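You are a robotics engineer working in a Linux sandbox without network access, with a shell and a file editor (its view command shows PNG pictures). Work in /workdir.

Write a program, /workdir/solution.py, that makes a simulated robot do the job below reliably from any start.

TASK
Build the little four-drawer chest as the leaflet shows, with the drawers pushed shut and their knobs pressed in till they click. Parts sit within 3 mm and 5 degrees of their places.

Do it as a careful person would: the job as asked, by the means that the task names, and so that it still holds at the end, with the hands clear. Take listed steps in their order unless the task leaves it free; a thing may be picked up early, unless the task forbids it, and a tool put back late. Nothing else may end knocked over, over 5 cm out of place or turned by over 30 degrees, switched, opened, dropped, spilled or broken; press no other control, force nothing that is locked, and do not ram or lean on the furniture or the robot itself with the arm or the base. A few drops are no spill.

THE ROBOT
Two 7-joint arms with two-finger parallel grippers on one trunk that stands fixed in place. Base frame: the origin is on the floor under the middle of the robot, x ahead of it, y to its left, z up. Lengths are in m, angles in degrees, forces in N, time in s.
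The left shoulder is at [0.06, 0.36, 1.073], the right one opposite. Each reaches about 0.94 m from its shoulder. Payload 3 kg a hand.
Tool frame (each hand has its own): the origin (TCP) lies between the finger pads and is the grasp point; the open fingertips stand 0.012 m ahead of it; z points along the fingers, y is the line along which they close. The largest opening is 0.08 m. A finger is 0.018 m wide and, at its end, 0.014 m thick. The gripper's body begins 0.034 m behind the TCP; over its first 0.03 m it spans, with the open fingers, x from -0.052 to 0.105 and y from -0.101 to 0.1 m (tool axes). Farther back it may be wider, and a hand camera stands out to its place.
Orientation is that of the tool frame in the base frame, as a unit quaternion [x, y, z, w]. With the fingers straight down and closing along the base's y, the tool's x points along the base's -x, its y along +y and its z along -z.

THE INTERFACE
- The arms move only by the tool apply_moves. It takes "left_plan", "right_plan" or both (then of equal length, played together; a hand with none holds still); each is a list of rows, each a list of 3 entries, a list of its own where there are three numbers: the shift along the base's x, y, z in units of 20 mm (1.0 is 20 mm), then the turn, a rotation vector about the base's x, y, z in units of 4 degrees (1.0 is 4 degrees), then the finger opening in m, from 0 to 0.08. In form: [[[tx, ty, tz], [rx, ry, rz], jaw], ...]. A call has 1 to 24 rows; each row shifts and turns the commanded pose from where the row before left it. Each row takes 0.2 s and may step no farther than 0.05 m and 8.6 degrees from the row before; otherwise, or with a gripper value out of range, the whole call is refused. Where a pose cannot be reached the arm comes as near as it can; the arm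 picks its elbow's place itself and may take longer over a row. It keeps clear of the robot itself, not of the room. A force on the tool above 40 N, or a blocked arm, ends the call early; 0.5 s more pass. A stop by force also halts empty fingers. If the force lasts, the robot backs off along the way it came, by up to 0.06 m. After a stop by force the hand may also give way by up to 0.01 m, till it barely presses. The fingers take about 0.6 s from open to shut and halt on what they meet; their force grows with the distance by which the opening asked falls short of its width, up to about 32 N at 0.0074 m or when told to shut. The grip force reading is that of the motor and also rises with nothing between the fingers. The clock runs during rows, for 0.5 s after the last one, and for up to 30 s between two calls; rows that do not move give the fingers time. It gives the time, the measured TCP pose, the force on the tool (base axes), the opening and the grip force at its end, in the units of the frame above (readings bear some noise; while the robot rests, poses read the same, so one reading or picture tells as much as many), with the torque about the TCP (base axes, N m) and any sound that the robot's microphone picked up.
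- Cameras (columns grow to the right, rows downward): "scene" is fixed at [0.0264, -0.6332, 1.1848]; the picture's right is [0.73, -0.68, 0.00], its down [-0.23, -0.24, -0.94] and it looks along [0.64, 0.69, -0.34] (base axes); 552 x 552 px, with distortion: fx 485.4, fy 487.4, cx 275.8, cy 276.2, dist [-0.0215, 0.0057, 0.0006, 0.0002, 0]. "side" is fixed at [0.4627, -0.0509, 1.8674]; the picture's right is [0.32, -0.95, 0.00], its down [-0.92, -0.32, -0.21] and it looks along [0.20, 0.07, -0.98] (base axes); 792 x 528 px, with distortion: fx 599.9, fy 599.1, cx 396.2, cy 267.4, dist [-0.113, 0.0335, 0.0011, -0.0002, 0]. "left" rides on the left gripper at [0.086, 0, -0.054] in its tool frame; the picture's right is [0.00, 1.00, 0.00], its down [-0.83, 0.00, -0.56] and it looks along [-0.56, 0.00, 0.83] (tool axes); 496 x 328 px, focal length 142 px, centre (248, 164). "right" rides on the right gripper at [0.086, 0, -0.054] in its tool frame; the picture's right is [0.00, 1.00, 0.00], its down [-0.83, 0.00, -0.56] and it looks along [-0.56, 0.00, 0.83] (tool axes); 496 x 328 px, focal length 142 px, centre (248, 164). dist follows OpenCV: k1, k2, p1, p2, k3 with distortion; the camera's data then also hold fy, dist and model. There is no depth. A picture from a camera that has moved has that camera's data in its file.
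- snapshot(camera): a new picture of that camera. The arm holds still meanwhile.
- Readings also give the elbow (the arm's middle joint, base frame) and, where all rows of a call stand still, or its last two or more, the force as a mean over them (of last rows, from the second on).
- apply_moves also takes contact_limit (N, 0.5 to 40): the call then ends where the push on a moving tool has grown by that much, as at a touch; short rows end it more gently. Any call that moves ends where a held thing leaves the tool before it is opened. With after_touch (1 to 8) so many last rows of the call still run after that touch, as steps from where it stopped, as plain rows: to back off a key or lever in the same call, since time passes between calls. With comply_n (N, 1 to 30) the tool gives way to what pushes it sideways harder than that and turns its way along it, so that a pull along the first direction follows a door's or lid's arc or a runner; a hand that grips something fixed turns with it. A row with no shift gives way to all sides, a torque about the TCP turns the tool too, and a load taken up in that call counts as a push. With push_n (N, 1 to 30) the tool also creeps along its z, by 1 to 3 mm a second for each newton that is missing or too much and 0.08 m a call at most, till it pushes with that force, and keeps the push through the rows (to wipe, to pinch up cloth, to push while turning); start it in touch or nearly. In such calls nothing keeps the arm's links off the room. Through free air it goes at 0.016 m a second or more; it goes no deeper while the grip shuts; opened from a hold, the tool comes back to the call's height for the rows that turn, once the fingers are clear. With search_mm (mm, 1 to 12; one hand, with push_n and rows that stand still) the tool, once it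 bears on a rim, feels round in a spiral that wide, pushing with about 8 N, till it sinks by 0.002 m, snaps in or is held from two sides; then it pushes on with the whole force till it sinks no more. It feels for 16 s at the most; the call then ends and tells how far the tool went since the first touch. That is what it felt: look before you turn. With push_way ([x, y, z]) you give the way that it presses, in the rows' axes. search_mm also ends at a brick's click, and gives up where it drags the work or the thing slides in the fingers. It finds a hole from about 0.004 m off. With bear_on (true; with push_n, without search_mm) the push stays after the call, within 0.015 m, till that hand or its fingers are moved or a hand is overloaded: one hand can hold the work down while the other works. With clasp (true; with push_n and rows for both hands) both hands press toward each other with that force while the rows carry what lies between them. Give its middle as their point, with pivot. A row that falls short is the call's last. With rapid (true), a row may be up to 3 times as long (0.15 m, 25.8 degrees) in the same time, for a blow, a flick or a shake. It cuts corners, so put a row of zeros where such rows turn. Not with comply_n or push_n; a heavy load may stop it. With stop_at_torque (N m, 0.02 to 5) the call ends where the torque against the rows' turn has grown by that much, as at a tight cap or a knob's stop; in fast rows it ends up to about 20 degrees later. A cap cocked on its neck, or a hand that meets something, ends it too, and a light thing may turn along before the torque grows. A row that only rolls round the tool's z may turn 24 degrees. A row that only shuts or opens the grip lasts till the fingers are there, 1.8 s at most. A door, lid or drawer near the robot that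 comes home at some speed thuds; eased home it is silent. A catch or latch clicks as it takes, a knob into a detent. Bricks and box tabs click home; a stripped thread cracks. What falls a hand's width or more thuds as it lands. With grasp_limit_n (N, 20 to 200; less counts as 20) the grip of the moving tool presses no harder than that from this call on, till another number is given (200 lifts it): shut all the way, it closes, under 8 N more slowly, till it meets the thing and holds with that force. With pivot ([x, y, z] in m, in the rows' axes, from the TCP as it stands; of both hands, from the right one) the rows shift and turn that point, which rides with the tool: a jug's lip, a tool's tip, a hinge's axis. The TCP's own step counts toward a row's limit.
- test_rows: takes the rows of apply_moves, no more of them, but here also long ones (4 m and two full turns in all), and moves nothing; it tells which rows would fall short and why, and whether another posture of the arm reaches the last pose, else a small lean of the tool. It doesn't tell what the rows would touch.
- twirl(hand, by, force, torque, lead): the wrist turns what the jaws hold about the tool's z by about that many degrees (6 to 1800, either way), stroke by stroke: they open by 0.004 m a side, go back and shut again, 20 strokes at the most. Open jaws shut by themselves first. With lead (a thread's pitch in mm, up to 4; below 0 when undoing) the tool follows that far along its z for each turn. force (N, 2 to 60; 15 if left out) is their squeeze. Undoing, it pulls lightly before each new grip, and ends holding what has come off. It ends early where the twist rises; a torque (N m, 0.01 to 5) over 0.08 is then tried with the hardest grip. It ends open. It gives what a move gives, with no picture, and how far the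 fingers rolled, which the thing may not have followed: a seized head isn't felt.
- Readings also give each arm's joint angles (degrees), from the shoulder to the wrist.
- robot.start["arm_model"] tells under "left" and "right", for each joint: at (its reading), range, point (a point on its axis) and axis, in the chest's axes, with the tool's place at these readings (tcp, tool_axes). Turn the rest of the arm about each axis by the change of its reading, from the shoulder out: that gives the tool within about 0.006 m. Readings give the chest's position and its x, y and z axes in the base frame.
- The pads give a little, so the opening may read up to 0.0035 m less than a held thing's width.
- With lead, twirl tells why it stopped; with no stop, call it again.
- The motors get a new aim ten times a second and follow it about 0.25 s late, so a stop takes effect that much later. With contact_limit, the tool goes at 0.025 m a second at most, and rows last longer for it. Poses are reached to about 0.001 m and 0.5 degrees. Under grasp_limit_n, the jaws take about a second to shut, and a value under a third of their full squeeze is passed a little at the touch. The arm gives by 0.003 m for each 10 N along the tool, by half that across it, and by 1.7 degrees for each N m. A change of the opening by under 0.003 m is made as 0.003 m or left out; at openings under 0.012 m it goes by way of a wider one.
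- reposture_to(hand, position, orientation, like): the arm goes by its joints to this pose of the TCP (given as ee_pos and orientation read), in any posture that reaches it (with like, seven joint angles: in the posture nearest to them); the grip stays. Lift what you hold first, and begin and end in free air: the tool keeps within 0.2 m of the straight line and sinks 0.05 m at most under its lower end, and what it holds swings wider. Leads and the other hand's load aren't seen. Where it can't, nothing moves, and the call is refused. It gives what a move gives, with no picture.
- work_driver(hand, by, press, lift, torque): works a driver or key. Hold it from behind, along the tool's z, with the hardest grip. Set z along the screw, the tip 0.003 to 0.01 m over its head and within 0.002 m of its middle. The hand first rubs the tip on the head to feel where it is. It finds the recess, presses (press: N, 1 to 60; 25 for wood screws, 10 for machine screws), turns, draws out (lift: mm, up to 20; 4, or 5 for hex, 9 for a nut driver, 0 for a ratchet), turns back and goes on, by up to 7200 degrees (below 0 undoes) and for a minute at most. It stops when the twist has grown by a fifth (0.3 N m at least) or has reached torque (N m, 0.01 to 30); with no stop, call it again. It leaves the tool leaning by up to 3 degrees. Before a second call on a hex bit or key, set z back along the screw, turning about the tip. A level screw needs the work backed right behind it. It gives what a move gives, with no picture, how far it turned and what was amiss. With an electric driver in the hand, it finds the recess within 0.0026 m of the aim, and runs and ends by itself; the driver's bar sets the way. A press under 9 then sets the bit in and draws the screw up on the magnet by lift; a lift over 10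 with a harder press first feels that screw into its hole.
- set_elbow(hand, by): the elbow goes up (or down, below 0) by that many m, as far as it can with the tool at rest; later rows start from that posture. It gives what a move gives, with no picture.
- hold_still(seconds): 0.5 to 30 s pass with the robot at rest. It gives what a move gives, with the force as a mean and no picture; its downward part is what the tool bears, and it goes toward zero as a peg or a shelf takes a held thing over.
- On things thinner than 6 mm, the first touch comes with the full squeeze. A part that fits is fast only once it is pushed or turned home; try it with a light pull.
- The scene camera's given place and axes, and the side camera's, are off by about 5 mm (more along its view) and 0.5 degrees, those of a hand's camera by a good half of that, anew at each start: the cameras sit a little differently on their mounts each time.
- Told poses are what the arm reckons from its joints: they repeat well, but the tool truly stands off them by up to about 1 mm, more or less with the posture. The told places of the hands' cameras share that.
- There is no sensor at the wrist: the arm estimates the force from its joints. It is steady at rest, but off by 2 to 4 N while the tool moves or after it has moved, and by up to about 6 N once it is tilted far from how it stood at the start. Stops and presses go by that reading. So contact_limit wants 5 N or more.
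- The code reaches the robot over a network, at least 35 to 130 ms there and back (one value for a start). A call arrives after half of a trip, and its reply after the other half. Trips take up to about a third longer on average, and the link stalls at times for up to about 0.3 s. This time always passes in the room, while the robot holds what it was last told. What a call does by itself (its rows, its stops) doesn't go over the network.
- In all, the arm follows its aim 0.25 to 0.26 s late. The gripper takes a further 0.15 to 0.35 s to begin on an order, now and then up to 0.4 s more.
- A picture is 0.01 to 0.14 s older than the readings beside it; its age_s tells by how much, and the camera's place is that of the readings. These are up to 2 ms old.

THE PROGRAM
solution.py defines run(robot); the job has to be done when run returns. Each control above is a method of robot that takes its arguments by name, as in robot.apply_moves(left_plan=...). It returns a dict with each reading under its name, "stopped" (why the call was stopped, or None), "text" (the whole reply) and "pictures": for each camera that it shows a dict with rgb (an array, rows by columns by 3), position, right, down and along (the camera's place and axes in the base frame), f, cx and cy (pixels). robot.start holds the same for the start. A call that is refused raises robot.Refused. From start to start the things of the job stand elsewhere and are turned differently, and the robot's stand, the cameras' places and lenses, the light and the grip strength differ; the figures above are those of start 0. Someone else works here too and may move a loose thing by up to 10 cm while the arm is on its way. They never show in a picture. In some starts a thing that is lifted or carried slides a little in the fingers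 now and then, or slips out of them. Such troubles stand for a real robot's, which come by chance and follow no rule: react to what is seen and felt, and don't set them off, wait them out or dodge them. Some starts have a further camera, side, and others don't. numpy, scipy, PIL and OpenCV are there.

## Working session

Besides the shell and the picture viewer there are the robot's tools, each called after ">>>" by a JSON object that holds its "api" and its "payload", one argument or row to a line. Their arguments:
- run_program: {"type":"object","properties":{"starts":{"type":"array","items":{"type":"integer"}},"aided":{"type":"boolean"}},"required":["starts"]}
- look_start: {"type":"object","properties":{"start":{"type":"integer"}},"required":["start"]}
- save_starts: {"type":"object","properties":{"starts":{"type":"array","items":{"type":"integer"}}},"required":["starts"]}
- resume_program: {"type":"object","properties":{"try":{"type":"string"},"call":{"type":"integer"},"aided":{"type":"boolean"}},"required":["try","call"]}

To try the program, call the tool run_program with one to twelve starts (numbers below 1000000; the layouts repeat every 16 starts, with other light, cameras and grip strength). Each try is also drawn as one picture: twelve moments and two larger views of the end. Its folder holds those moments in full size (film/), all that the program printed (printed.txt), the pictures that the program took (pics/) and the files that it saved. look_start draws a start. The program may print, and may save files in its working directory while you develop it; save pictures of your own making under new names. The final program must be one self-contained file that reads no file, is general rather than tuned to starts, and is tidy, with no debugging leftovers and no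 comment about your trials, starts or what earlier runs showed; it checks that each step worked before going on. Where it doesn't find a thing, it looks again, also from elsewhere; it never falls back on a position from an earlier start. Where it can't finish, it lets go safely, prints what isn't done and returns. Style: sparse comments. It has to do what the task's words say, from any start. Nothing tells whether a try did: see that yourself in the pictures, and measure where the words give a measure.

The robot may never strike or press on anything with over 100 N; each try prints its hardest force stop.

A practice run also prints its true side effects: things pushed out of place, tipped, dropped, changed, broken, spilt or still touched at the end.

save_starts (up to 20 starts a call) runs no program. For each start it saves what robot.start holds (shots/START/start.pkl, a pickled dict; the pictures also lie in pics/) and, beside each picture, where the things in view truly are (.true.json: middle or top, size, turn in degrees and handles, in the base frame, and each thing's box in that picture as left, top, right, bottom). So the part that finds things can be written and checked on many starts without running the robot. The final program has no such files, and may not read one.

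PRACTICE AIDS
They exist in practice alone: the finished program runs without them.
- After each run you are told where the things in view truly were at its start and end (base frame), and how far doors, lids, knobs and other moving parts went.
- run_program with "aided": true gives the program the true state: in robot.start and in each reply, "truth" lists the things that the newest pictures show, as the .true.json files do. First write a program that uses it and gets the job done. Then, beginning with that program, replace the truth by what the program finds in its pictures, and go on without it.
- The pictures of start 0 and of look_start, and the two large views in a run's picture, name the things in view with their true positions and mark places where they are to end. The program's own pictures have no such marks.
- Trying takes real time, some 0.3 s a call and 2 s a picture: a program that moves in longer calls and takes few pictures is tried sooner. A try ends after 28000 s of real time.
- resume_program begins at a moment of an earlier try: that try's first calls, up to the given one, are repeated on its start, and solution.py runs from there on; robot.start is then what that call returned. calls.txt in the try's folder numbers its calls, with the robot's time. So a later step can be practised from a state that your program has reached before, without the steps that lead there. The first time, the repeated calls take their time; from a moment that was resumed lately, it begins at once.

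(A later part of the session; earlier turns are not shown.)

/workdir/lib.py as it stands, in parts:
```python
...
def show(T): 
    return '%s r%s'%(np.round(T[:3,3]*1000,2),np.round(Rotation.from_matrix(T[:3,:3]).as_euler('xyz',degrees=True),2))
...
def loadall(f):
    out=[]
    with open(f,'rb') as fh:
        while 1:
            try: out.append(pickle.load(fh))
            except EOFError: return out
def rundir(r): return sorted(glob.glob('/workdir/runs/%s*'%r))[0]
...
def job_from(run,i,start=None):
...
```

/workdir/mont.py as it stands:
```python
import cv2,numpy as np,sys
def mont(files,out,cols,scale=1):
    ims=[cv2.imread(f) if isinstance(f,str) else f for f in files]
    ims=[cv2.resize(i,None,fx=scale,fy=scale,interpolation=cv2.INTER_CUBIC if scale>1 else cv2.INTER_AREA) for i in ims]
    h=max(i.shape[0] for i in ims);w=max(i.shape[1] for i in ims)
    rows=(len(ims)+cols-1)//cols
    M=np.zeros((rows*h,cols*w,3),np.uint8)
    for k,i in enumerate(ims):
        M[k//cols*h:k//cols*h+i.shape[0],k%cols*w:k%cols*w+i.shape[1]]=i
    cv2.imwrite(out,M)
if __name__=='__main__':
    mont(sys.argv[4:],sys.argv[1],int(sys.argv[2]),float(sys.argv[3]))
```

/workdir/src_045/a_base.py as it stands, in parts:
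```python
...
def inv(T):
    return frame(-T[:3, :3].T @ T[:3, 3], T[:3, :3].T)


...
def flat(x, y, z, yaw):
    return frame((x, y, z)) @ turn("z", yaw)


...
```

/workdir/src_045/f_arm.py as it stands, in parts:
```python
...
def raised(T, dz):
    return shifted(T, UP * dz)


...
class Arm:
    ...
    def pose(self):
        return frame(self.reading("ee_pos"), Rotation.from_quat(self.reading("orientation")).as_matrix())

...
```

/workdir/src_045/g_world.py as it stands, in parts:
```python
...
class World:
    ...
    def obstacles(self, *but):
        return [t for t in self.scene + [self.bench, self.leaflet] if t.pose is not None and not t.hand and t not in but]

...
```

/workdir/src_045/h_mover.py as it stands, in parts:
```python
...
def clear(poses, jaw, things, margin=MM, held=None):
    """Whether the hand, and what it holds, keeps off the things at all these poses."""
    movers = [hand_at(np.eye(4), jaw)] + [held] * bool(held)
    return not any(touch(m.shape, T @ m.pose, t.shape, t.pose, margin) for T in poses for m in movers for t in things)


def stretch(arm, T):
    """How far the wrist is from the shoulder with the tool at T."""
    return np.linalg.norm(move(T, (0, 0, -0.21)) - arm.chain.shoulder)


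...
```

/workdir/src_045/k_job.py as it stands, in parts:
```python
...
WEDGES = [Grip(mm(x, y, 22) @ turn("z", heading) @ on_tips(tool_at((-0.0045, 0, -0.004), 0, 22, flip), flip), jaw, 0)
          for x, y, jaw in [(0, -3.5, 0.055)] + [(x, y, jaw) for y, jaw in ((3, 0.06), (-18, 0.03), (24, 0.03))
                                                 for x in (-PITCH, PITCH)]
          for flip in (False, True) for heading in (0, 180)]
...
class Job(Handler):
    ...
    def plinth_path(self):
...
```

```bash
cd /workdir && cat src/k_job.py
```

```text
# ---------------------------------------------------------------- the job

DRAWER_WAY = [mm(0, -128, 6), mm(0, -106, 0.75), mm(0, -40, 0.75)]
KNOB_WAY = [KNOB_SEAT @ mm(0, -45, 0), KNOB_SEAT]
HOLD_SPOTS = [(x, 42, 132) for x in (0, -30, 30)] + [(x, y, 132) for y in (42, 28, 14) for x in (-71, 71)]
DRAWER_PUSH = tool_at((0, -0.0615, 0.026), 90, FRONT_TILT, True)


def either_way(seat):
    return [seat, seat @ turn("z", 180)]


def on_tips(T, flip):
    """The tool pose that has the lowest edge of its leaning fingertips where T has its origin."""
    return T @ mm(9 if flip else -9, 0, -12)


# Leaning fingertips set into a slot of the plinth, by which it can be slid and turned.
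WEDGES = [Grip(mm(x, y, 22) @ turn("z", heading) @ on_tips(tool_at((-0.0045, 0, -0.004), 0, 22, flip), flip), jaw, 0)
          for x, y, jaw in [(0, -3.5, 0.055)] + [(x, y, jaw) for y, jaw in ((3, 0.06), (-18, 0.03), (24, 0.03))
                                                 for x in (-PITCH, PITCH)]
          for flip in (False, True) for heading in (0, 180)]
# Fingertips pressed on its rim, which only draw it along.
DRAGS = [Grip(mm(x, y, 22) @ on_tips(tool_at((0, 0, 0), heading, 30), False), 0.04, 0)
         for x, y, heading in ((0, -60, 90), (0, 63, -90), (-82, 0, 0), (82, 0, 180))]


class Job(Handler):
    def __init__(self, robot):
        super().__init__(robot)
        self.station = None

    # ---- where the chest is built

    def gap_middle(self, x):
        """The bench's y halfway between rack and board at its x."""
        back, sides = inv(self.world.bench.pose), []
        for plate in (self.world.rack, self.world.board):
            points = move(back @ plate.pose, plate.shape.points)
            points = points[np.abs(points[:, 0] - x) < 0.08]
            sides.append(points[np.abs(points[:, 1]).argmin(), 1])
        return np.mean(sides), np.sign(sides[0] - sides[1])

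    def front_poses(self, chest):
        """Where the tool has to be for the drawers and knobs of a chest with this pose."""
        return [chest @ seat @ X @ grip.pose for seat in DRAWER_SEATS
                for way, grip in ((DRAWER_WAY, DRAWER_GRIPS[0]), (KNOB_WAY, KNOB_GRIPS[0])) for X in way]

    def holds(self, arm, chest):
        """Options for bearing on the top with shut fingers, out of the way of the hand that works at the front."""
        things = [hand_at(T, 0.06) for T in self.front_poses(chest)[8:]]
        carcass = Thing("chest", self.world.carcass, chest)
        for tilt, spot, heading, roll in itertools.product(range(0, 76, 15), HOLD_SPOTS, range(0, 360, 30), (0, 180, 90, 270)):
            T = chest @ mm(*spot) @ tool_at((0, 0, 0), heading, tilt) @ turn("z", roll)
            T = shifted(T, T[:3, 3] - fingertip(T))
            poses = [raised(T, 0.05), T]
            if in_range(arm, poses) and clear(poses[::-1], 0, things, 0.012) and clear([raised(T, 0.004)], 0, [carcass]):
                yield arm, poses, None

    def worth(self, chest):
        """In how many ways, up to five, the chest could be held there; 0 if it could not be built there."""
        world, back = self.world, self.world.panels[3]
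        arm, front = self.nearest_arms(world.board.pose)[0], self.front_poses(chest)
        fixed = [world.bench, world.rack, world.board]
        if any(touch(PLINTH, raised(chest, 0.008), t.shape, t.pose, 0.006) for t in fixed):
            return 0
        if not (clear(front, 0.06, fixed + world.knobs + world.drawers, 0.002) and self.postures(arm, front)):
            return 0
        backs = ([back.pose @ grip.pose, raised(chest @ S @ grip.pose, 0.12), chest @ S @ grip.pose]
                 for grip in BACK_GRIPS for S in either_way(back.seat))
        if not any(self.postures(hand, poses) for poses in backs for hand in self.arms):
            return 0
        holds = (1 for _, poses, _ in self.holds(arm.other, chest) if self.postures(arm.other, poses))
        return sum(itertools.islice(holds, 5))

    def choose_station(self):
        best = 0
        for yaw, x, aside in itertools.product((0, 20, -20, 50, -50), (0.135, 0.115, 0.1, 0.085), (0.025, 0.012, 0)):
            y, to_rack = self.gap_middle(x)
            station = self.world.bench.pose @ flat(x, y + to_rack * aside, 0, yaw) @ FACING
            if best < 5 and (worth := self.worth(station)) > best:
                best, self.station = worth, station
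        if not best:
            raise Trouble("no place to build the chest at")

    # ---- step 1: the plinth

    def plinth_path(self):
        world, start = self.world, self.world.chest.pose
        things = world.obstacles(world.chest, world.bench, world.leaflet, *world.dowels)
        spots = [move(world.bench.pose, (x, self.gap_middle(x)[0] + dy, 0))
                 for x in (0.16, 0.135, 0.19, 0.11, 0.22) for dy in (0, 0.008, -0.008)]
        ways = [[]] + [[frame(p, start[:3, :3]), frame(p, self.station[:3, :3])] for p in spots]
        for margin, way in itertools.product((0.012, 0.005, 0.001), ways):
            path = sampled([start, *way, self.station], 0.01, 5)
            free = [T for T in path if min(apart(T, end)[0] + apart(T, end)[1] * 0.002 for end in (start, self.station)) > 2 * margin]
            if not any(touch(PLINTH, T, t.shape, t.pose, margin) for T in free for t in things):
                return path
        raise Trouble("no room to slide the plinth")

    def clear_dowels(self, path):
        """Stands the dowels aside that are in the plinth's way or would be shut in by the chest."""
        world = self.world
        for dowel in world.dowels:
            others, walls = world.obstacles(world.chest, *world.panels), Thing("chest", world.walls, self.station)
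            takes = ([backed(T, 0.06), T, raised(T, 0.11)] for T in (dowel.pose @ grip.pose for grip in DOWEL_GRIPS))
            in_way = any(touch(PLINTH, T, DOWEL, dowel.pose, 0.01) for T in path)
            if in_way or not any(clear(poses, 0.024, others) and clear(sampled(poses, 0.02, 9), 0.024, [walls], 0.005)
                                 and any(self.postures(arm, poses) for arm in self.arms) for poses in takes):
                if not self.relocate(dowel, DOWEL_GRIPS, self.free_places(dowel, path[::2])) and in_way:
                    raise Trouble("a dowel is in the plinth's way")

    def free_places(self, part, plinths):
        """Places on level ground where the part stands well apart from everything, the nearest first."""
        world = self.world
        points = np.vstack([move(t.pose, t.shape.points) for t in world.obstacles(part, world.bench, world.leaflet)])
        points = points[points[:, 2] > world.level + 0.012]
        tree = cKDTree(np.vstack([points] + [move(T, PLINTH.points) for T in plinths])[:, :2])
        spots = np.mgrid[0.035:0.2:0.012, -0.4:0.4:0.012, 0:1].reshape(3, -1).T
        spots = move(world.bench.pose, spots[np.abs(spots[:, 1] - self.gap_middle(0.14)[0]) > 0.145])
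        spots = spots[tree.query(spots[:, :2])[0] > 0.034]
        places = []
        for p in spots[np.argsort(np.linalg.norm(spots - part.pose[:3, 3], axis=1))]:
            T = world.stood(frame(p, part.pose[:3, :3]), part.shape)
            even = len({world.ground(p + 0.012 * np.array([a, b, 0])) for a in (-1, 1) for b in (-1, 1)}) == 1
            if (even and all(apart(T, other)[0] > 0.025 for other in places) and world.vacant(part, raised(T, 0.002), 0)
                    and not any(touch(PLINTH, P, part.shape, T) for P in plinths)):
                places.append(T)
                if len(places) == 8:
                    break
        return places

    def strokes(self, path):
        for wedges, share in itertools.product((WEDGES, DRAGS), (1, 0.7, 0.45, 0.25)):
            leg = path[:max(2, int(share * len(path)))]
            for wedge in wedges if wedges is WEDGES or apart(path[0], leg[-1])[1] < 8 else []:
                poses = [T @ wedge.pose for T in leg]
                checked = [raised(poses[0], 0.06), raised(poses[0], 0.03)] + poses[::2] + [poses[-1], raised(poses[-1], 0.04)]
                for arm in self.nearest_arms(poses[0], poses[-1]):
                    if in_range(arm, poses) and clear(checked, wedge.jaw, self.obstacles(arm, self.world.chest), 0.004):
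                        yield arm, checked[1:2] + poses[:-1:max(4, len(poses) // 10)] + checked[-2:], (wedge, leg)

    def bring_plinth(self):
        chest = self.world.chest
        for _ in range(10):
            off, angle = apart(chest.pose, self.station)
            if off < 0.006 and angle < 3:
                self.station = chest.pose
                return self.clear_dowels([chest.pose])
            path = self.plinth_path()
            self.clear_dowels(path)
            option = self.choose(self.strokes(path))
            if not option:
                raise Trouble("no way to slide the plinth")
            arm, _, (wedge, leg) = option
            arm.jaw = wedge.jaw
            self.travel(arm, raised(chest.pose @ wedge.pose, 0.06))
            for height in (0.02, 0.008):
                view = arm.look()
                self.sight(view, chest)
                if self.world.slot_contrast([view]) < -0.05:
                    chest.pose = chest.pose @ turn("z", 180)
                if np.any(np.greater(apart(chest.pose, path[0]), (0.008, 6))):
                    raise Trouble("the plinth is not as it was")
                arm.go(raised(chest.pose @ wedge.pose, height), pace=0.02)
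            arm.feel(-UP * 0.012)
            if arm.pose[2, 3] > (chest.pose @ wedge.pose)[2, 3] + 0.006:
                raise Trouble("the fingertips missed the plinth's slot", chest)
            arm.press(-UP, 8, 3)
            poses = [T @ wedge.pose for T in sampled([chest.pose] + leg[1:], 0.005, 3)]
            arm.play([between(A, B) * [1, 1, 0, 0, 0, 1] for A, B in zip(poses, poses[1:])], push_n=8, push_way=[0, 0, -1])
            chest.pose = flat(*(arm.pose @ inv(wedge.pose))[:2, 3], self.world.level, yaw_of(arm.pose @ inv(wedge.pose)))
            arm.shift(UP * 0.05)
            self.sight(arm.look(), chest)
        raise Trouble("the plinth does not get to its place")

    # ---- steps 2 to 6: the carcass

    def fit_from_above(self, parts, choices, depth, corner=None):
        """Fits one of the parts by the first of the choices (grip, seat) that the arms can manage."""
        loose, lean = [part for part in parts if not part.fitted], np.eye(4) if corner is None else leaning(corner, 5, 1.5)
        ways = ((grip, [raised(S, depth + 0.018), raised(S @ lean, 0.004), S]) for grip, S in choices)
        taken = self.fetch(option for grip, way in ways for option in self.carries(loose, [grip], self.world.chest, way))
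        if not taken:
            raise Trouble(f"no way to fit the {parts[0].name}", min(loose, key=lambda part: part.match))
        arm, way = taken
        self.lower(arm, way[-1], depth, corner)

    def fit_panel(self, panel):
        if panel.shape is BACK:
            self.fit_from_above([panel], itertools.product(BACK_GRIPS, either_way(panel.seat)), 0.096)
        else:
            seat = self.world.chest.pose @ panel.seat
            side = np.sign(move(inv(seat), self.nearest_arms(panel.pose, seat)[0].chain.shoulder)[0])
            corner = np.array([side * 6 * MM, panel.shape.low[1], 0])
            self.fit_from_above([panel], itertools.product(PANEL_GRIPS, [panel.seat]), 0.008, corner)

    def fit_dowel(self, seat):
        """The camera had best look along the panel: then a dowel that misses its hole cannot pass beside it."""
        choices = [(grip, S) for heading in (90, 60, 120, 30, 150, 0) for grip in DOWEL_GRIPS
                   for S in either_way(seat @ turn("z", heading - yaw_of(grip.pose)))]
        self.fit_from_above(self.world.dowels, choices, 0.014)

    def fit_top(self):
        top = self.world.top
        self.fit_from_above([top], itertools.product(TOP_GRIPS, either_way(top.seat)), 0.016)

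    # ---- steps 7 and 8: drawers and knobs

    def steady_chest(self):
        if self.steadying:
            return self.renew_hold()
        chest = self.world.chest
        option = self.choose(self.holds(self.nearest_arms(self.world.board.pose)[1], chest.pose))
        if not option:
            raise Trouble("no way to hold the chest")
        arm, (above, T), _ = option
        arm.jaw = 0
        self.travel(arm, above)
        if self.sight(arm.look(), chest, enough=0.35) > 0.008:
            raise Trouble("the chest has been moved")
        arm.go(raised(T, 0.008), pace=0.02)
        arm.feel(-UP * 0.014)
        arm.press(-UP, 26, bear_on=True)
        self.steadying = arm

    def renew_hold(self):
        """An overload of either arm ends the push."""
        if self.steadying.force[2] < 12:
            self.steadying.press(-UP, 26, bear_on=True)

    def fetch_from_board(self, parts, grips, ref, way):
        """Picks up a drawer or knob for the front. One that is out of the wrist's reach is first set down nearer."""
        loose, homes = [part for part in parts if not part.fitted], [part.holder.pose @ part.home for part in parts]

        def handy(part, place):
            here, part.pose = part.pose, place
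            good = (apart(here, place)[0] > 0.005 and self.world.vacant(part, raised(place, 2 * MM), 0)
                    and any(self.postures(arm, poses) for arm, poses, _ in self.carries([part], grips, ref, way)))
            part.pose = here
            return good

        for _ in range(3):
            self.steady_chest()
            taken = self.fetch(self.carries(loose, grips, ref, way))
            if taken:
                return taken[0]
            self.leave_chest()
            if not any(self.relocate(part, SHIFTING_GRIPS[part.shape], (T for T in homes if handy(part, T)))
                       for part in loose):
                break
        raise Trouble(f"no way to take a {parts[0].name}", min(loose, key=lambda part: part.match))

    def fit_drawer(self, seat):
        world, chest = self.world, self.world.chest
        arm = self.fetch_from_board(world.drawers, DRAWER_GRIPS, chest, [seat @ X for X in DRAWER_WAY])
        drawer = arm.held
        self.travel(arm, self.tool_for(arm, chest.pose @ seat @ DRAWER_WAY[0]))
        for _ in range(4):
            self.renew_hold()
            self.align(arm, chest, seat @ DRAWER_WAY[1], seat @ DRAWER_WAY[0])
            inward, goal = chest.pose[:3, 1], chest.pose @ seat @ mm(0, 0, 0.75)
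            if self.enter(arm, goal, inward, 0.093):
                arm.feel(inward * (self.short(arm, goal, inward) - 0.04), 10)
            if self.short(arm, goal, inward) < 0.046:
                self.release(arm, -inward * 0.035)
                return world.attach(drawer, seat)
            arm.shift(inward * (self.short(arm, goal, inward) - 0.112), 0.006)
        raise Trouble("the drawer does not go into its opening")

    def shut(self, seat):
        """Pushes a drawer home with the shut fingertips."""
        self.steady_chest()
        arm, chest = self.steadying.other, self.world.chest
        inward, home = chest.pose[:3, 1], chest.pose @ seat @ DRAWER_PUSH
        arm.grip(0)
        if not self.choose([(arm, [shifted(home, -inward * 0.055), shifted(home, -inward * 0.003)], None)]):
            raise Trouble("no way to shut the drawer")
        self.travel(arm, shifted(home, -inward * 0.055))
        for limit in (7, 14, 22):
            arm.feel(inward * (between(arm.pose, home)[:3] @ inward + 0.004), limit)
            stop = arm.pose
            if between(stop, home)[:3] @ inward < 1.5 * MM:
                break
        arm.shift(-inward * 0.05)
        self.sight(arm.look(), chest, 0.4)
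        if between(stop, chest.pose @ seat @ DRAWER_PUSH)[:3] @ inward > 5 * MM:
            raise Trouble("the drawer is not shut")

    def fit_knob(self, drawer):
        chest = self.world.chest
        arm = self.fetch_from_board(self.world.knobs, KNOB_GRIPS, drawer, KNOB_WAY)
        knob, clicks = arm.held, arm.clicks
        self.travel(arm, self.tool_for(arm, drawer.pose @ KNOB_WAY[0]))
        for _ in range(3):
            self.renew_hold()
            self.align(arm, drawer, KNOB_SEAT @ mm(0, -38, 0))
            inward, goal = chest.pose[:3, 1], drawer.pose @ KNOB_SEAT
            for force in (12, 17, 23) if self.enter(arm, goal, inward, 0.0072) else ():
                if arm.clicks == clicks:
                    arm.press(inward, force, 6)
            if arm.clicks > clicks:
                self.release(arm, -inward * 0.045)
                return self.world.attach(knob, drawer.seat @ KNOB_SEAT)
            arm.shift(inward * (self.short(arm, goal, inward) - 0.05), 0.008)
        raise Trouble("the knob does not click in")

    # ---- the whole

    def attempt(self, step, *arguments):
        """Does a step, and again after a trouble, unless its part has been fitted by then."""
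        lost, troubles, fitted = [], [], self.world.fitted
        while True:
            try:
                self.recover(lost)
                if fitted == self.world.fitted:
                    step(*arguments)
                return
            except Trouble as trouble:
                print("trouble:", trouble)
                troubles.append(str(trouble))
                if len(troubles) > 9 or troubles.count(troubles[-1]) > 3:
                    raise
                if trouble.missing and trouble.missing not in lost:
                    lost.append(trouble.missing)

    def recover(self, lost):
        for arm in self.arms:
            self.let_go(arm)
        while lost:
            self.leave_chest()
            self.search(lost[-1])
            lost.pop()

    def build(self):
        world = self.world
        self.attempt(self.find_bench)
        self.attempt(self.survey)
        self.choose_station()
        self.attempt(self.bring_plinth)
        for panel in world.panels:
            self.attempt(self.fit_panel, panel)
        for seat in DOWEL_SEATS:
            self.attempt(self.fit_dowel, seat)
        self.attempt(self.fit_top)
        for seat in DRAWER_SEATS:
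            self.attempt(self.fit_drawer, seat)
            self.attempt(self.shut, seat)
        for drawer in sorted(world.drawers, key=lambda drawer: drawer.seat[2, 3]):
            self.attempt(self.fit_knob, drawer)

    def withdraw(self):
        """Lets go of everything and takes the hands clear."""
        for step, arm in itertools.product((self.let_go, self.retire), self.arms):
            try:
                self.leave_chest()
                step(arm)
            except Trouble as trouble:
                print("trouble:", trouble)


def run(robot):
    job = Job(robot)
    try:
        job.build()
    except Trouble as trouble:
        print("Not finished:", trouble, "- not fitted:", ", ".join(p.name for p in job.world.parts[1:] if not p.fitted))
    job.withdraw()
```

```bash
cd /workdir && cat lib.py | head -120; cat u13.py
```

```text
import glob,pickle,json
exec(''.join(open(f).read() for f in sorted(glob.glob('/workdir/src/[a-z]_*.py'))))
from mont import mont
def overlay(v,things,scale=3,crop=None,scene=(),dots=True):
    im=np.clip(255*(v.rgb[:,:,::-1]/255.)**0.75,0,255).astype(np.uint8)
    im=cv2.resize(im,None,fx=scale,fy=scale,interpolation=cv2.INTER_CUBIC)
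    allp=[]
    for t in things:
        if t.pose is None: continue
        P,px,n,l,_=v.edges(t,list(things)+list(scene),crowd=0)
        allp.append(px)
        if dots:
            for p in px: cv2.circle(im,tuple(np.round(((p+0.5)*scale-0.5)*16).astype(int)),12,(255,255,0),-1,cv2.LINE_AA,4)
    if crop=='auto':
        a=np.vstack(allp); crop=(max(0,a[:,0].min()-8),a[:,0].max()+8,max(0,a[:,1].min()-8),a[:,1].max()+8) if len(a) else None
    if crop: im=im[int(crop[2]*scale):int(crop[3]*scale),int(crop[0]*scale):int(crop[1]*scale)]
    return np.ascontiguousarray(im[::-1,::-1])
def truth_things(truth):
    out=[]
    for t in [t for t in truth if 'foot_top_z' in t]:
        x,y,z=t['centre']; T=flat(x,y,t['foot_top_z'][0],t['yaw']); n=t['name']
        m={'chest plinth':(PLINTH,mm(0,0,0)),'left side panel':(LEFT_SIDE,mm(-3,0,0)),'right side panel':(RIGHT_SIDE,mm(3,0,0)),'middle panel':(MIDDLE,mm(0,0,0)),'back panel':(BACK,mm(0,0,0)),'dowel':(DOWEL,mm(0,0,0)),'chest top':(TOP,mm(0,0,0)),'small drawer':(DRAWER,mm(0,0,0)),'drawer knob':(KNOB,mm(0,0,10))}
        if n in m: out.append(Thing(n,m[n][0],T@m[n][1]))
    return out
def show(T): 
    return '%s r%s'%(np.round(T[:3,3]*1000,2),np.round(Rotation.from_matrix(T[:3,:3]).as_euler('xyz',degrees=True),2))
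def loadlog(f):
    log=pickle.load(open(f,'rb')); eyes={h:Eye(h) for h in HANDS}
    views=[View(p,eyes[h],r[h+'_gripper_width']) for h,r,p,t in log]
    return log,eyes,views
np.set_printoptions(suppress=True,linewidth=160)
def loadfit(run):
    log,eyes,views=loadlog(run+'/log.pkl')
    th=truth_things(max([l[3] for l in log],key=len))
    E,Ps=pickle.load(open(run+'/fit.pkl','rb'))
    for h in eyes: eyes[h].pose=E[h]
    for t,P in zip(th,Ps): t.pose=P
    return views,th
def fuse(pairs,ax,val,ur,vr,res=0.1,grid=5,dmax=0.2,scene=(),gamma=0.7):
    """pairs (view,thing); plane axis ax = val (mm) in the part's frame"""
    us=np.arange(ur[0],ur[1],res);vs=np.arange(vr[1],vr[0],-res)
    a,b=[i for i in range(3) if i!=ax]
    P=np.zeros((len(vs),len(us),3));P[...,a]=us[None];P[...,b]=vs[:,None];P[...,ax]=val
    S=np.zeros((len(vs),len(us),3));W=np.zeros((len(vs),len(us),1))+1e-9
    for v,t in pairs:
        T=v.placed(t); X=move(T,P*MM); d=X.mean((0,1))-v.camera[:3,3]; D=np.linalg.norm(d)
        if D>dmax: continue
        c=abs(T[:3,ax]@d/D)
        Xs=X[::5,::5]; m=v.sees(Xs.reshape(-1,3),scene).reshape(Xs.shape[:2])
        m=cv2.resize(m.astype(np.float32),X.shape[1::-1])[...,None]*(c/D**2)**3
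        im=v.sample(v.project(X)); S+=im*m; W+=m
    im=np.clip(255*(np.clip(S/W,0,255)/255)**gamma,0,255).astype(np.uint8)[...,::-1].copy()
    for g in np.arange(np.ceil(ur[0]/grid),ur[1]/grid)*grid:
        x=int(round((g-ur[0])/res)); cv2.putText(im,str(int(g)),(x-8,12),0,0.35,(0,255,255))
        for h in np.arange(np.ceil(vr[0]/grid),vr[1]/grid)*grid: cv2.circle(im,(x,int(round((vr[1]-h)/res))),1,(255,255,0),-1)
    for h in np.arange(np.ceil(vr[0]/grid),vr[1]/grid)*grid: cv2.putText(im,str(int(h)),(0,int(round((vr[1]-h)/res))+4),0,0.35,(0,255,255))
    return im
def loadpic(f,eye,jaw=0.08):
    d=json.load(open(f[:-4]+'.json')); d['rgb']=cv2.imread(f)[:,:,::-1]
    return View(d,eye,jaw)
def loadviews(run):
    out=[];eyes={h:Eye(h) for h in HANDS}
    with open(run+'/views.pkl','rb') as f:
        while 1:
            try: h,d,jaw,o,E=pickle.load(f)
            except EOFError: break
            out.append(View(d,eyes[h],jaw,o)); out[-1].then=E
    return out,eyes
def loadall(f):
    out=[]
    with open(f,'rb') as fh:
        while 1:
            try: out.append(pickle.load(fh))
            except EOFError: return out
def rundir(r): return sorted(glob.glob('/workdir/runs/%s*'%r))[0]
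def setworld(W,e):
    W.rack.pose,W.board.pose=e['rack'],e['board']
    if 'bench' in e:
        W.bench.pose=e['bench']; W.leaflet.shape=Shape(e['leaflet'][0].reshape(-1,6)/MM,step=12); W.leaflet.pose=e['leaflet'][1]
    for p,(pose,hand,fitted,seat) in zip(W.parts,e['parts']):
        if fitted: W.attach(p,seat)
        p.pose,p.hand=pose,hand
    return W
def job_from(run,i,start=None):
    import mock
    e=loadall(rundir(run)+'/troubles.pkl')[i]; n=int(rundir(run).split('start')[-1])%16
    f=mock.Fake(n); f.start.update({k:v for k,v in e['state'].items() if k!='pictures'}); 
    for h in HANDS: f.q[h]=np.radians(f.start[h+'_joint angles']); f.T[h]=frame(f.start[h+'_ee_pos'],Rotation.from_quat(f.start[h+'_orientation']).as_matrix())
    chest=frame(f.start['chest position'],np.array(f.start['chest axes']).T); f.ch={h:Chain(f.start['arm_model'][h],chest) for h in HANDS}
    j=Job(f); setworld(j.world,e); j.station=e['station']
    for a,jaw,E in zip(j.arms,e['jaws'],e['eyes']):
        a.jaw=jaw; a.eye.pose=E; a.held=next((p for p in j.world.parts if p.hand==a.hand),None)
        if e['steadying']==a.hand: j.steadying=a
    return j
from mock import *
n=int(sys.argv[1]); j=MockJob(Fake(n)); j.n=n
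_t=Mover.travel
def t(self,arm,T):
    try: _t(self,arm,T)
    except Trouble:
        print('\nfrom',show(arm.pose),np.degrees(arm.joints).round(),'to',show(T),arm.held and arm.held.name)
        for way in itertools.islice(self.routes(arm,T),12): print(len(way),[np.round(X[:3,3]*1e3) for X in way],self.ease(arm,[arm.pose]+way,arm.joints[None]),arm.can_follow(*way))
        sys.exit()
Mover.travel=t
j.build()
```

View /workdir/runs/045_start55/film.png

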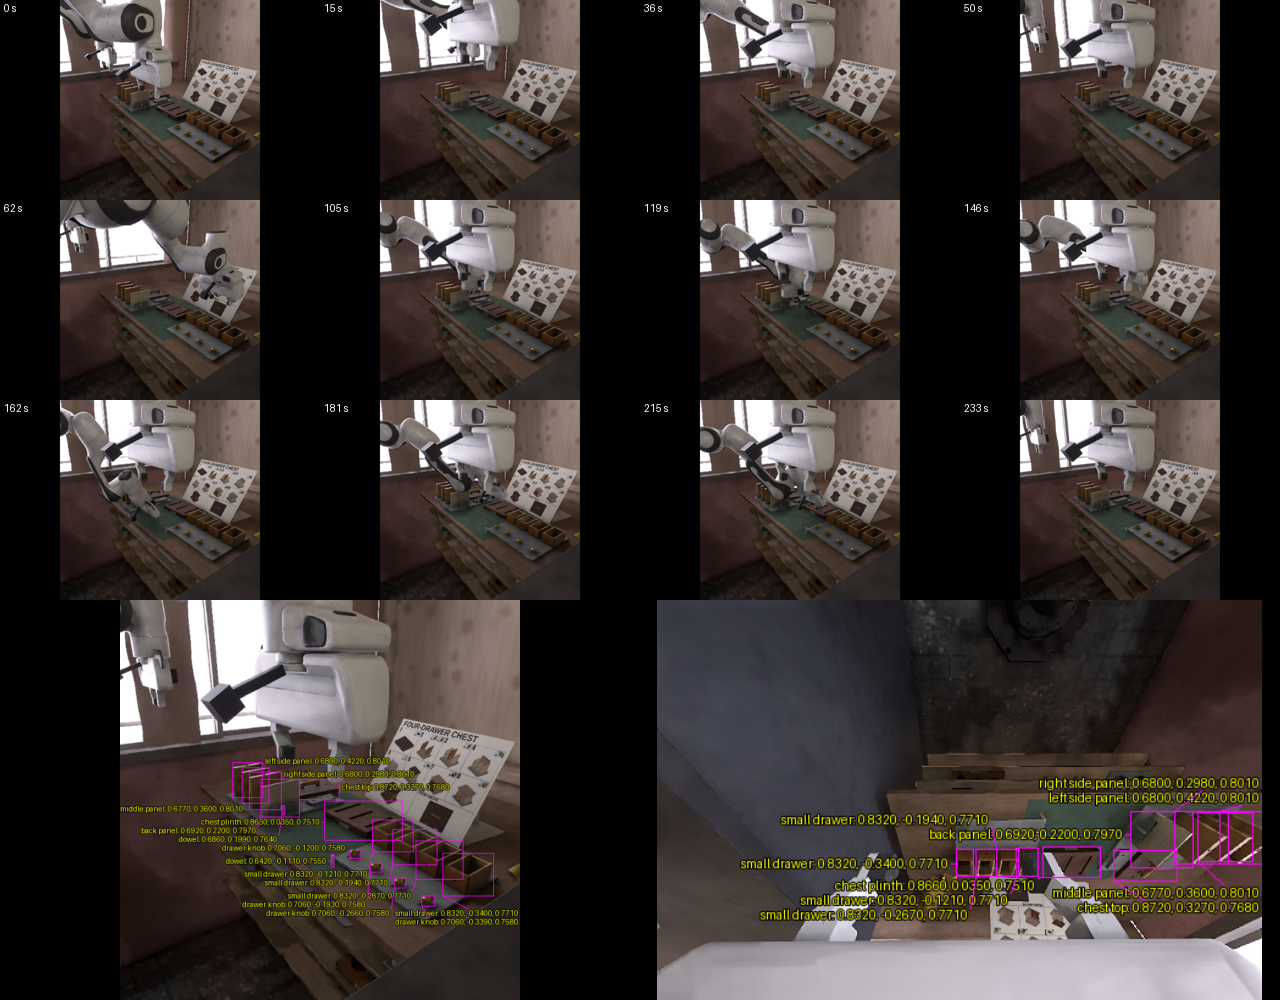

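```bash
cd /workdir && cat > /tmp/a.py <<'E'
import sys; sys.path.insert(0,'/workdir')
from lib import *
T=loadall(rundir('045_start55')+'/troubles.pkl')
for e in T: print(e['msg'], show(e['parts'][0][0]))
j=job_from('045_start55',3); W=j.world
W.chest.pose=flat(0.8813,0.0335,0.7396,-88.1)
print('bench',show(W.bench.pose),'leaflet',W.leaflet.shape.boxes[0]*1e3, 'plinth in bench',show(inv(W.bench.pose)@W.chest.pose))
path=j.plinth_path(); print(len(path),show(j.station))
for wedge in WEDGES:
    P=path[0]@wedge.pose
    print(np.round(wedge.pose[:3,3]*1e3),[ (t.name) for t in j.obstacles(j.arms[0],W.chest) if not clear([raised(P,.06),raised(P,.03),P],wedge.jaw,[t],.004)],[round(stretch(a,P),3) for a in j.arms])
E
python3 /tmp/a.py; grep -l "r\[.* 30\. \|29\.[89] " runs/0[234]*/trace.txt | head
```

```text
the dowel has been moved [825.62  44.65 739.34] r[ -0.     0.   -87.98]
the dowel has been moved [825.62  44.65 739.34] r[ -0.     0.   -87.98]
the plinth is not where it was [825.62  44.65 739.34] r[ -0.     0.   -87.98]
the plinth is not where it was [732.68  69.59 739.34] r[  0.     0.   -89.78]
the plinth is not where it was [730.89  70.69 739.34] r[  0.     0.   -89.75]
the plinth is not where it was [732.38  69.48 739.34] r[  0.     0.   -89.67]
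bench [594.46  49.22 739.34] r[0.   0.   0.21] leaflet [[ 392.  600.]
 [-402.  258.]
 [   0.   30.]] plinth in bench [286.78 -16.76   0.26] r[  0.     0.   -88.31]
17 [729.39  70.16 739.34] r[  0.     0.   -89.79]
[-1. -4. 32.] [] [np.float64(0.859), np.float64(0.948)]
[ 1. -4. 32.] ['drawer'] [np.float64(0.922), np.float64(0.885)]
[-1. -4. 32.] [] [np.float64(0.859), np.float64(0.948)]
[ 1. -3. 32.] [] [np.float64(0.922), np.float64(0.885)]
[-68.   3.  32.] [] [np.float64(0.846), np.float64(0.987)]
[-67.   3.  32.] [] [np.float64(0.898), np.float64(0.915)]
[-68.   3.  32.] [] [np.float64(0.846), np.float64(0.987)]
[-67.   3.  32.] [] [np.float64(0.898), np.float64(0.915)]
[67.  3. 32.] [] [np.float64(0.888), np.float64(0.925)]
[68.  3. 32.] ['drawer', 'leaflet'] [np.float64(0.961), np.float64(0.872)]
[67.  3. 32.] [] [np.float64(0.888), np.float64(0.925)]
[68.  3. 32.] ['drawer', 'leaflet'] [np.float64(0.961), np.float64(0.872)]
[-68. -18.  32.] [] [np.float64(0.826), np.float64(0.97)]
[-67. -18.  32.] [] [np.float64(0.879), np.float64(0.896)]
[-68. -18.  32.] [] [np.float64(0.826), np.float64(0.97)]
[-67. -18.  32.] [] [np.float64(0.879), np.float64(0.896)]
[ 67. -18.  32.] [] [np.float64(0.869), np.float64(0.906)]
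[ 68. -18.  32.] ['drawer'] [np.float64(0.943), np.float64(0.852)]
[ 67. -18.  32.] [] [np.float64(0.869), np.float64(0.906)]
[ 68. -18.  32.] ['drawer'] [np.float64(0.943), np.float64(0.852)]
[-68.  24.  32.] ['leaflet'] [np.float64(0.866), np.float64(1.005)]
[-67.  24.  32.] ['leaflet'] [np.float64(0.917), np.float64(0.934)]
[-68.  24.  32.] ['leaflet'] [np.float64(0.866), np.float64(1.005)]
[-67.  24.  32.] ['leaflet'] [np.float64(0.917), np.float64(0.934)]
[67. 24. 32.] ['leaflet'] [np.float64(0.908), np.float64(0.944)]
[68. 24. 32.] ['leaflet'] [np.float64(0.978), np.float64(0.892)]
[67. 24. 32.] ['leaflet'] [np.float64(0.908), np.float64(0.944)]
[68. 24. 32.] ['leaflet'] [np.float64(0.978), np.float64(0.892)]
runs/020_start6/trace.txt
runs/021_start0/trace.txt
runs/022_start0/trace.txt
runs/023_start0/trace.txt
runs/024_start0/trace.txt
runs/025_start0/trace.txt
runs/026_start0/trace.txt
runs/026_start12/trace.txt
runs/026_start2/trace.txt
runs/026_start7/trace.txt
```

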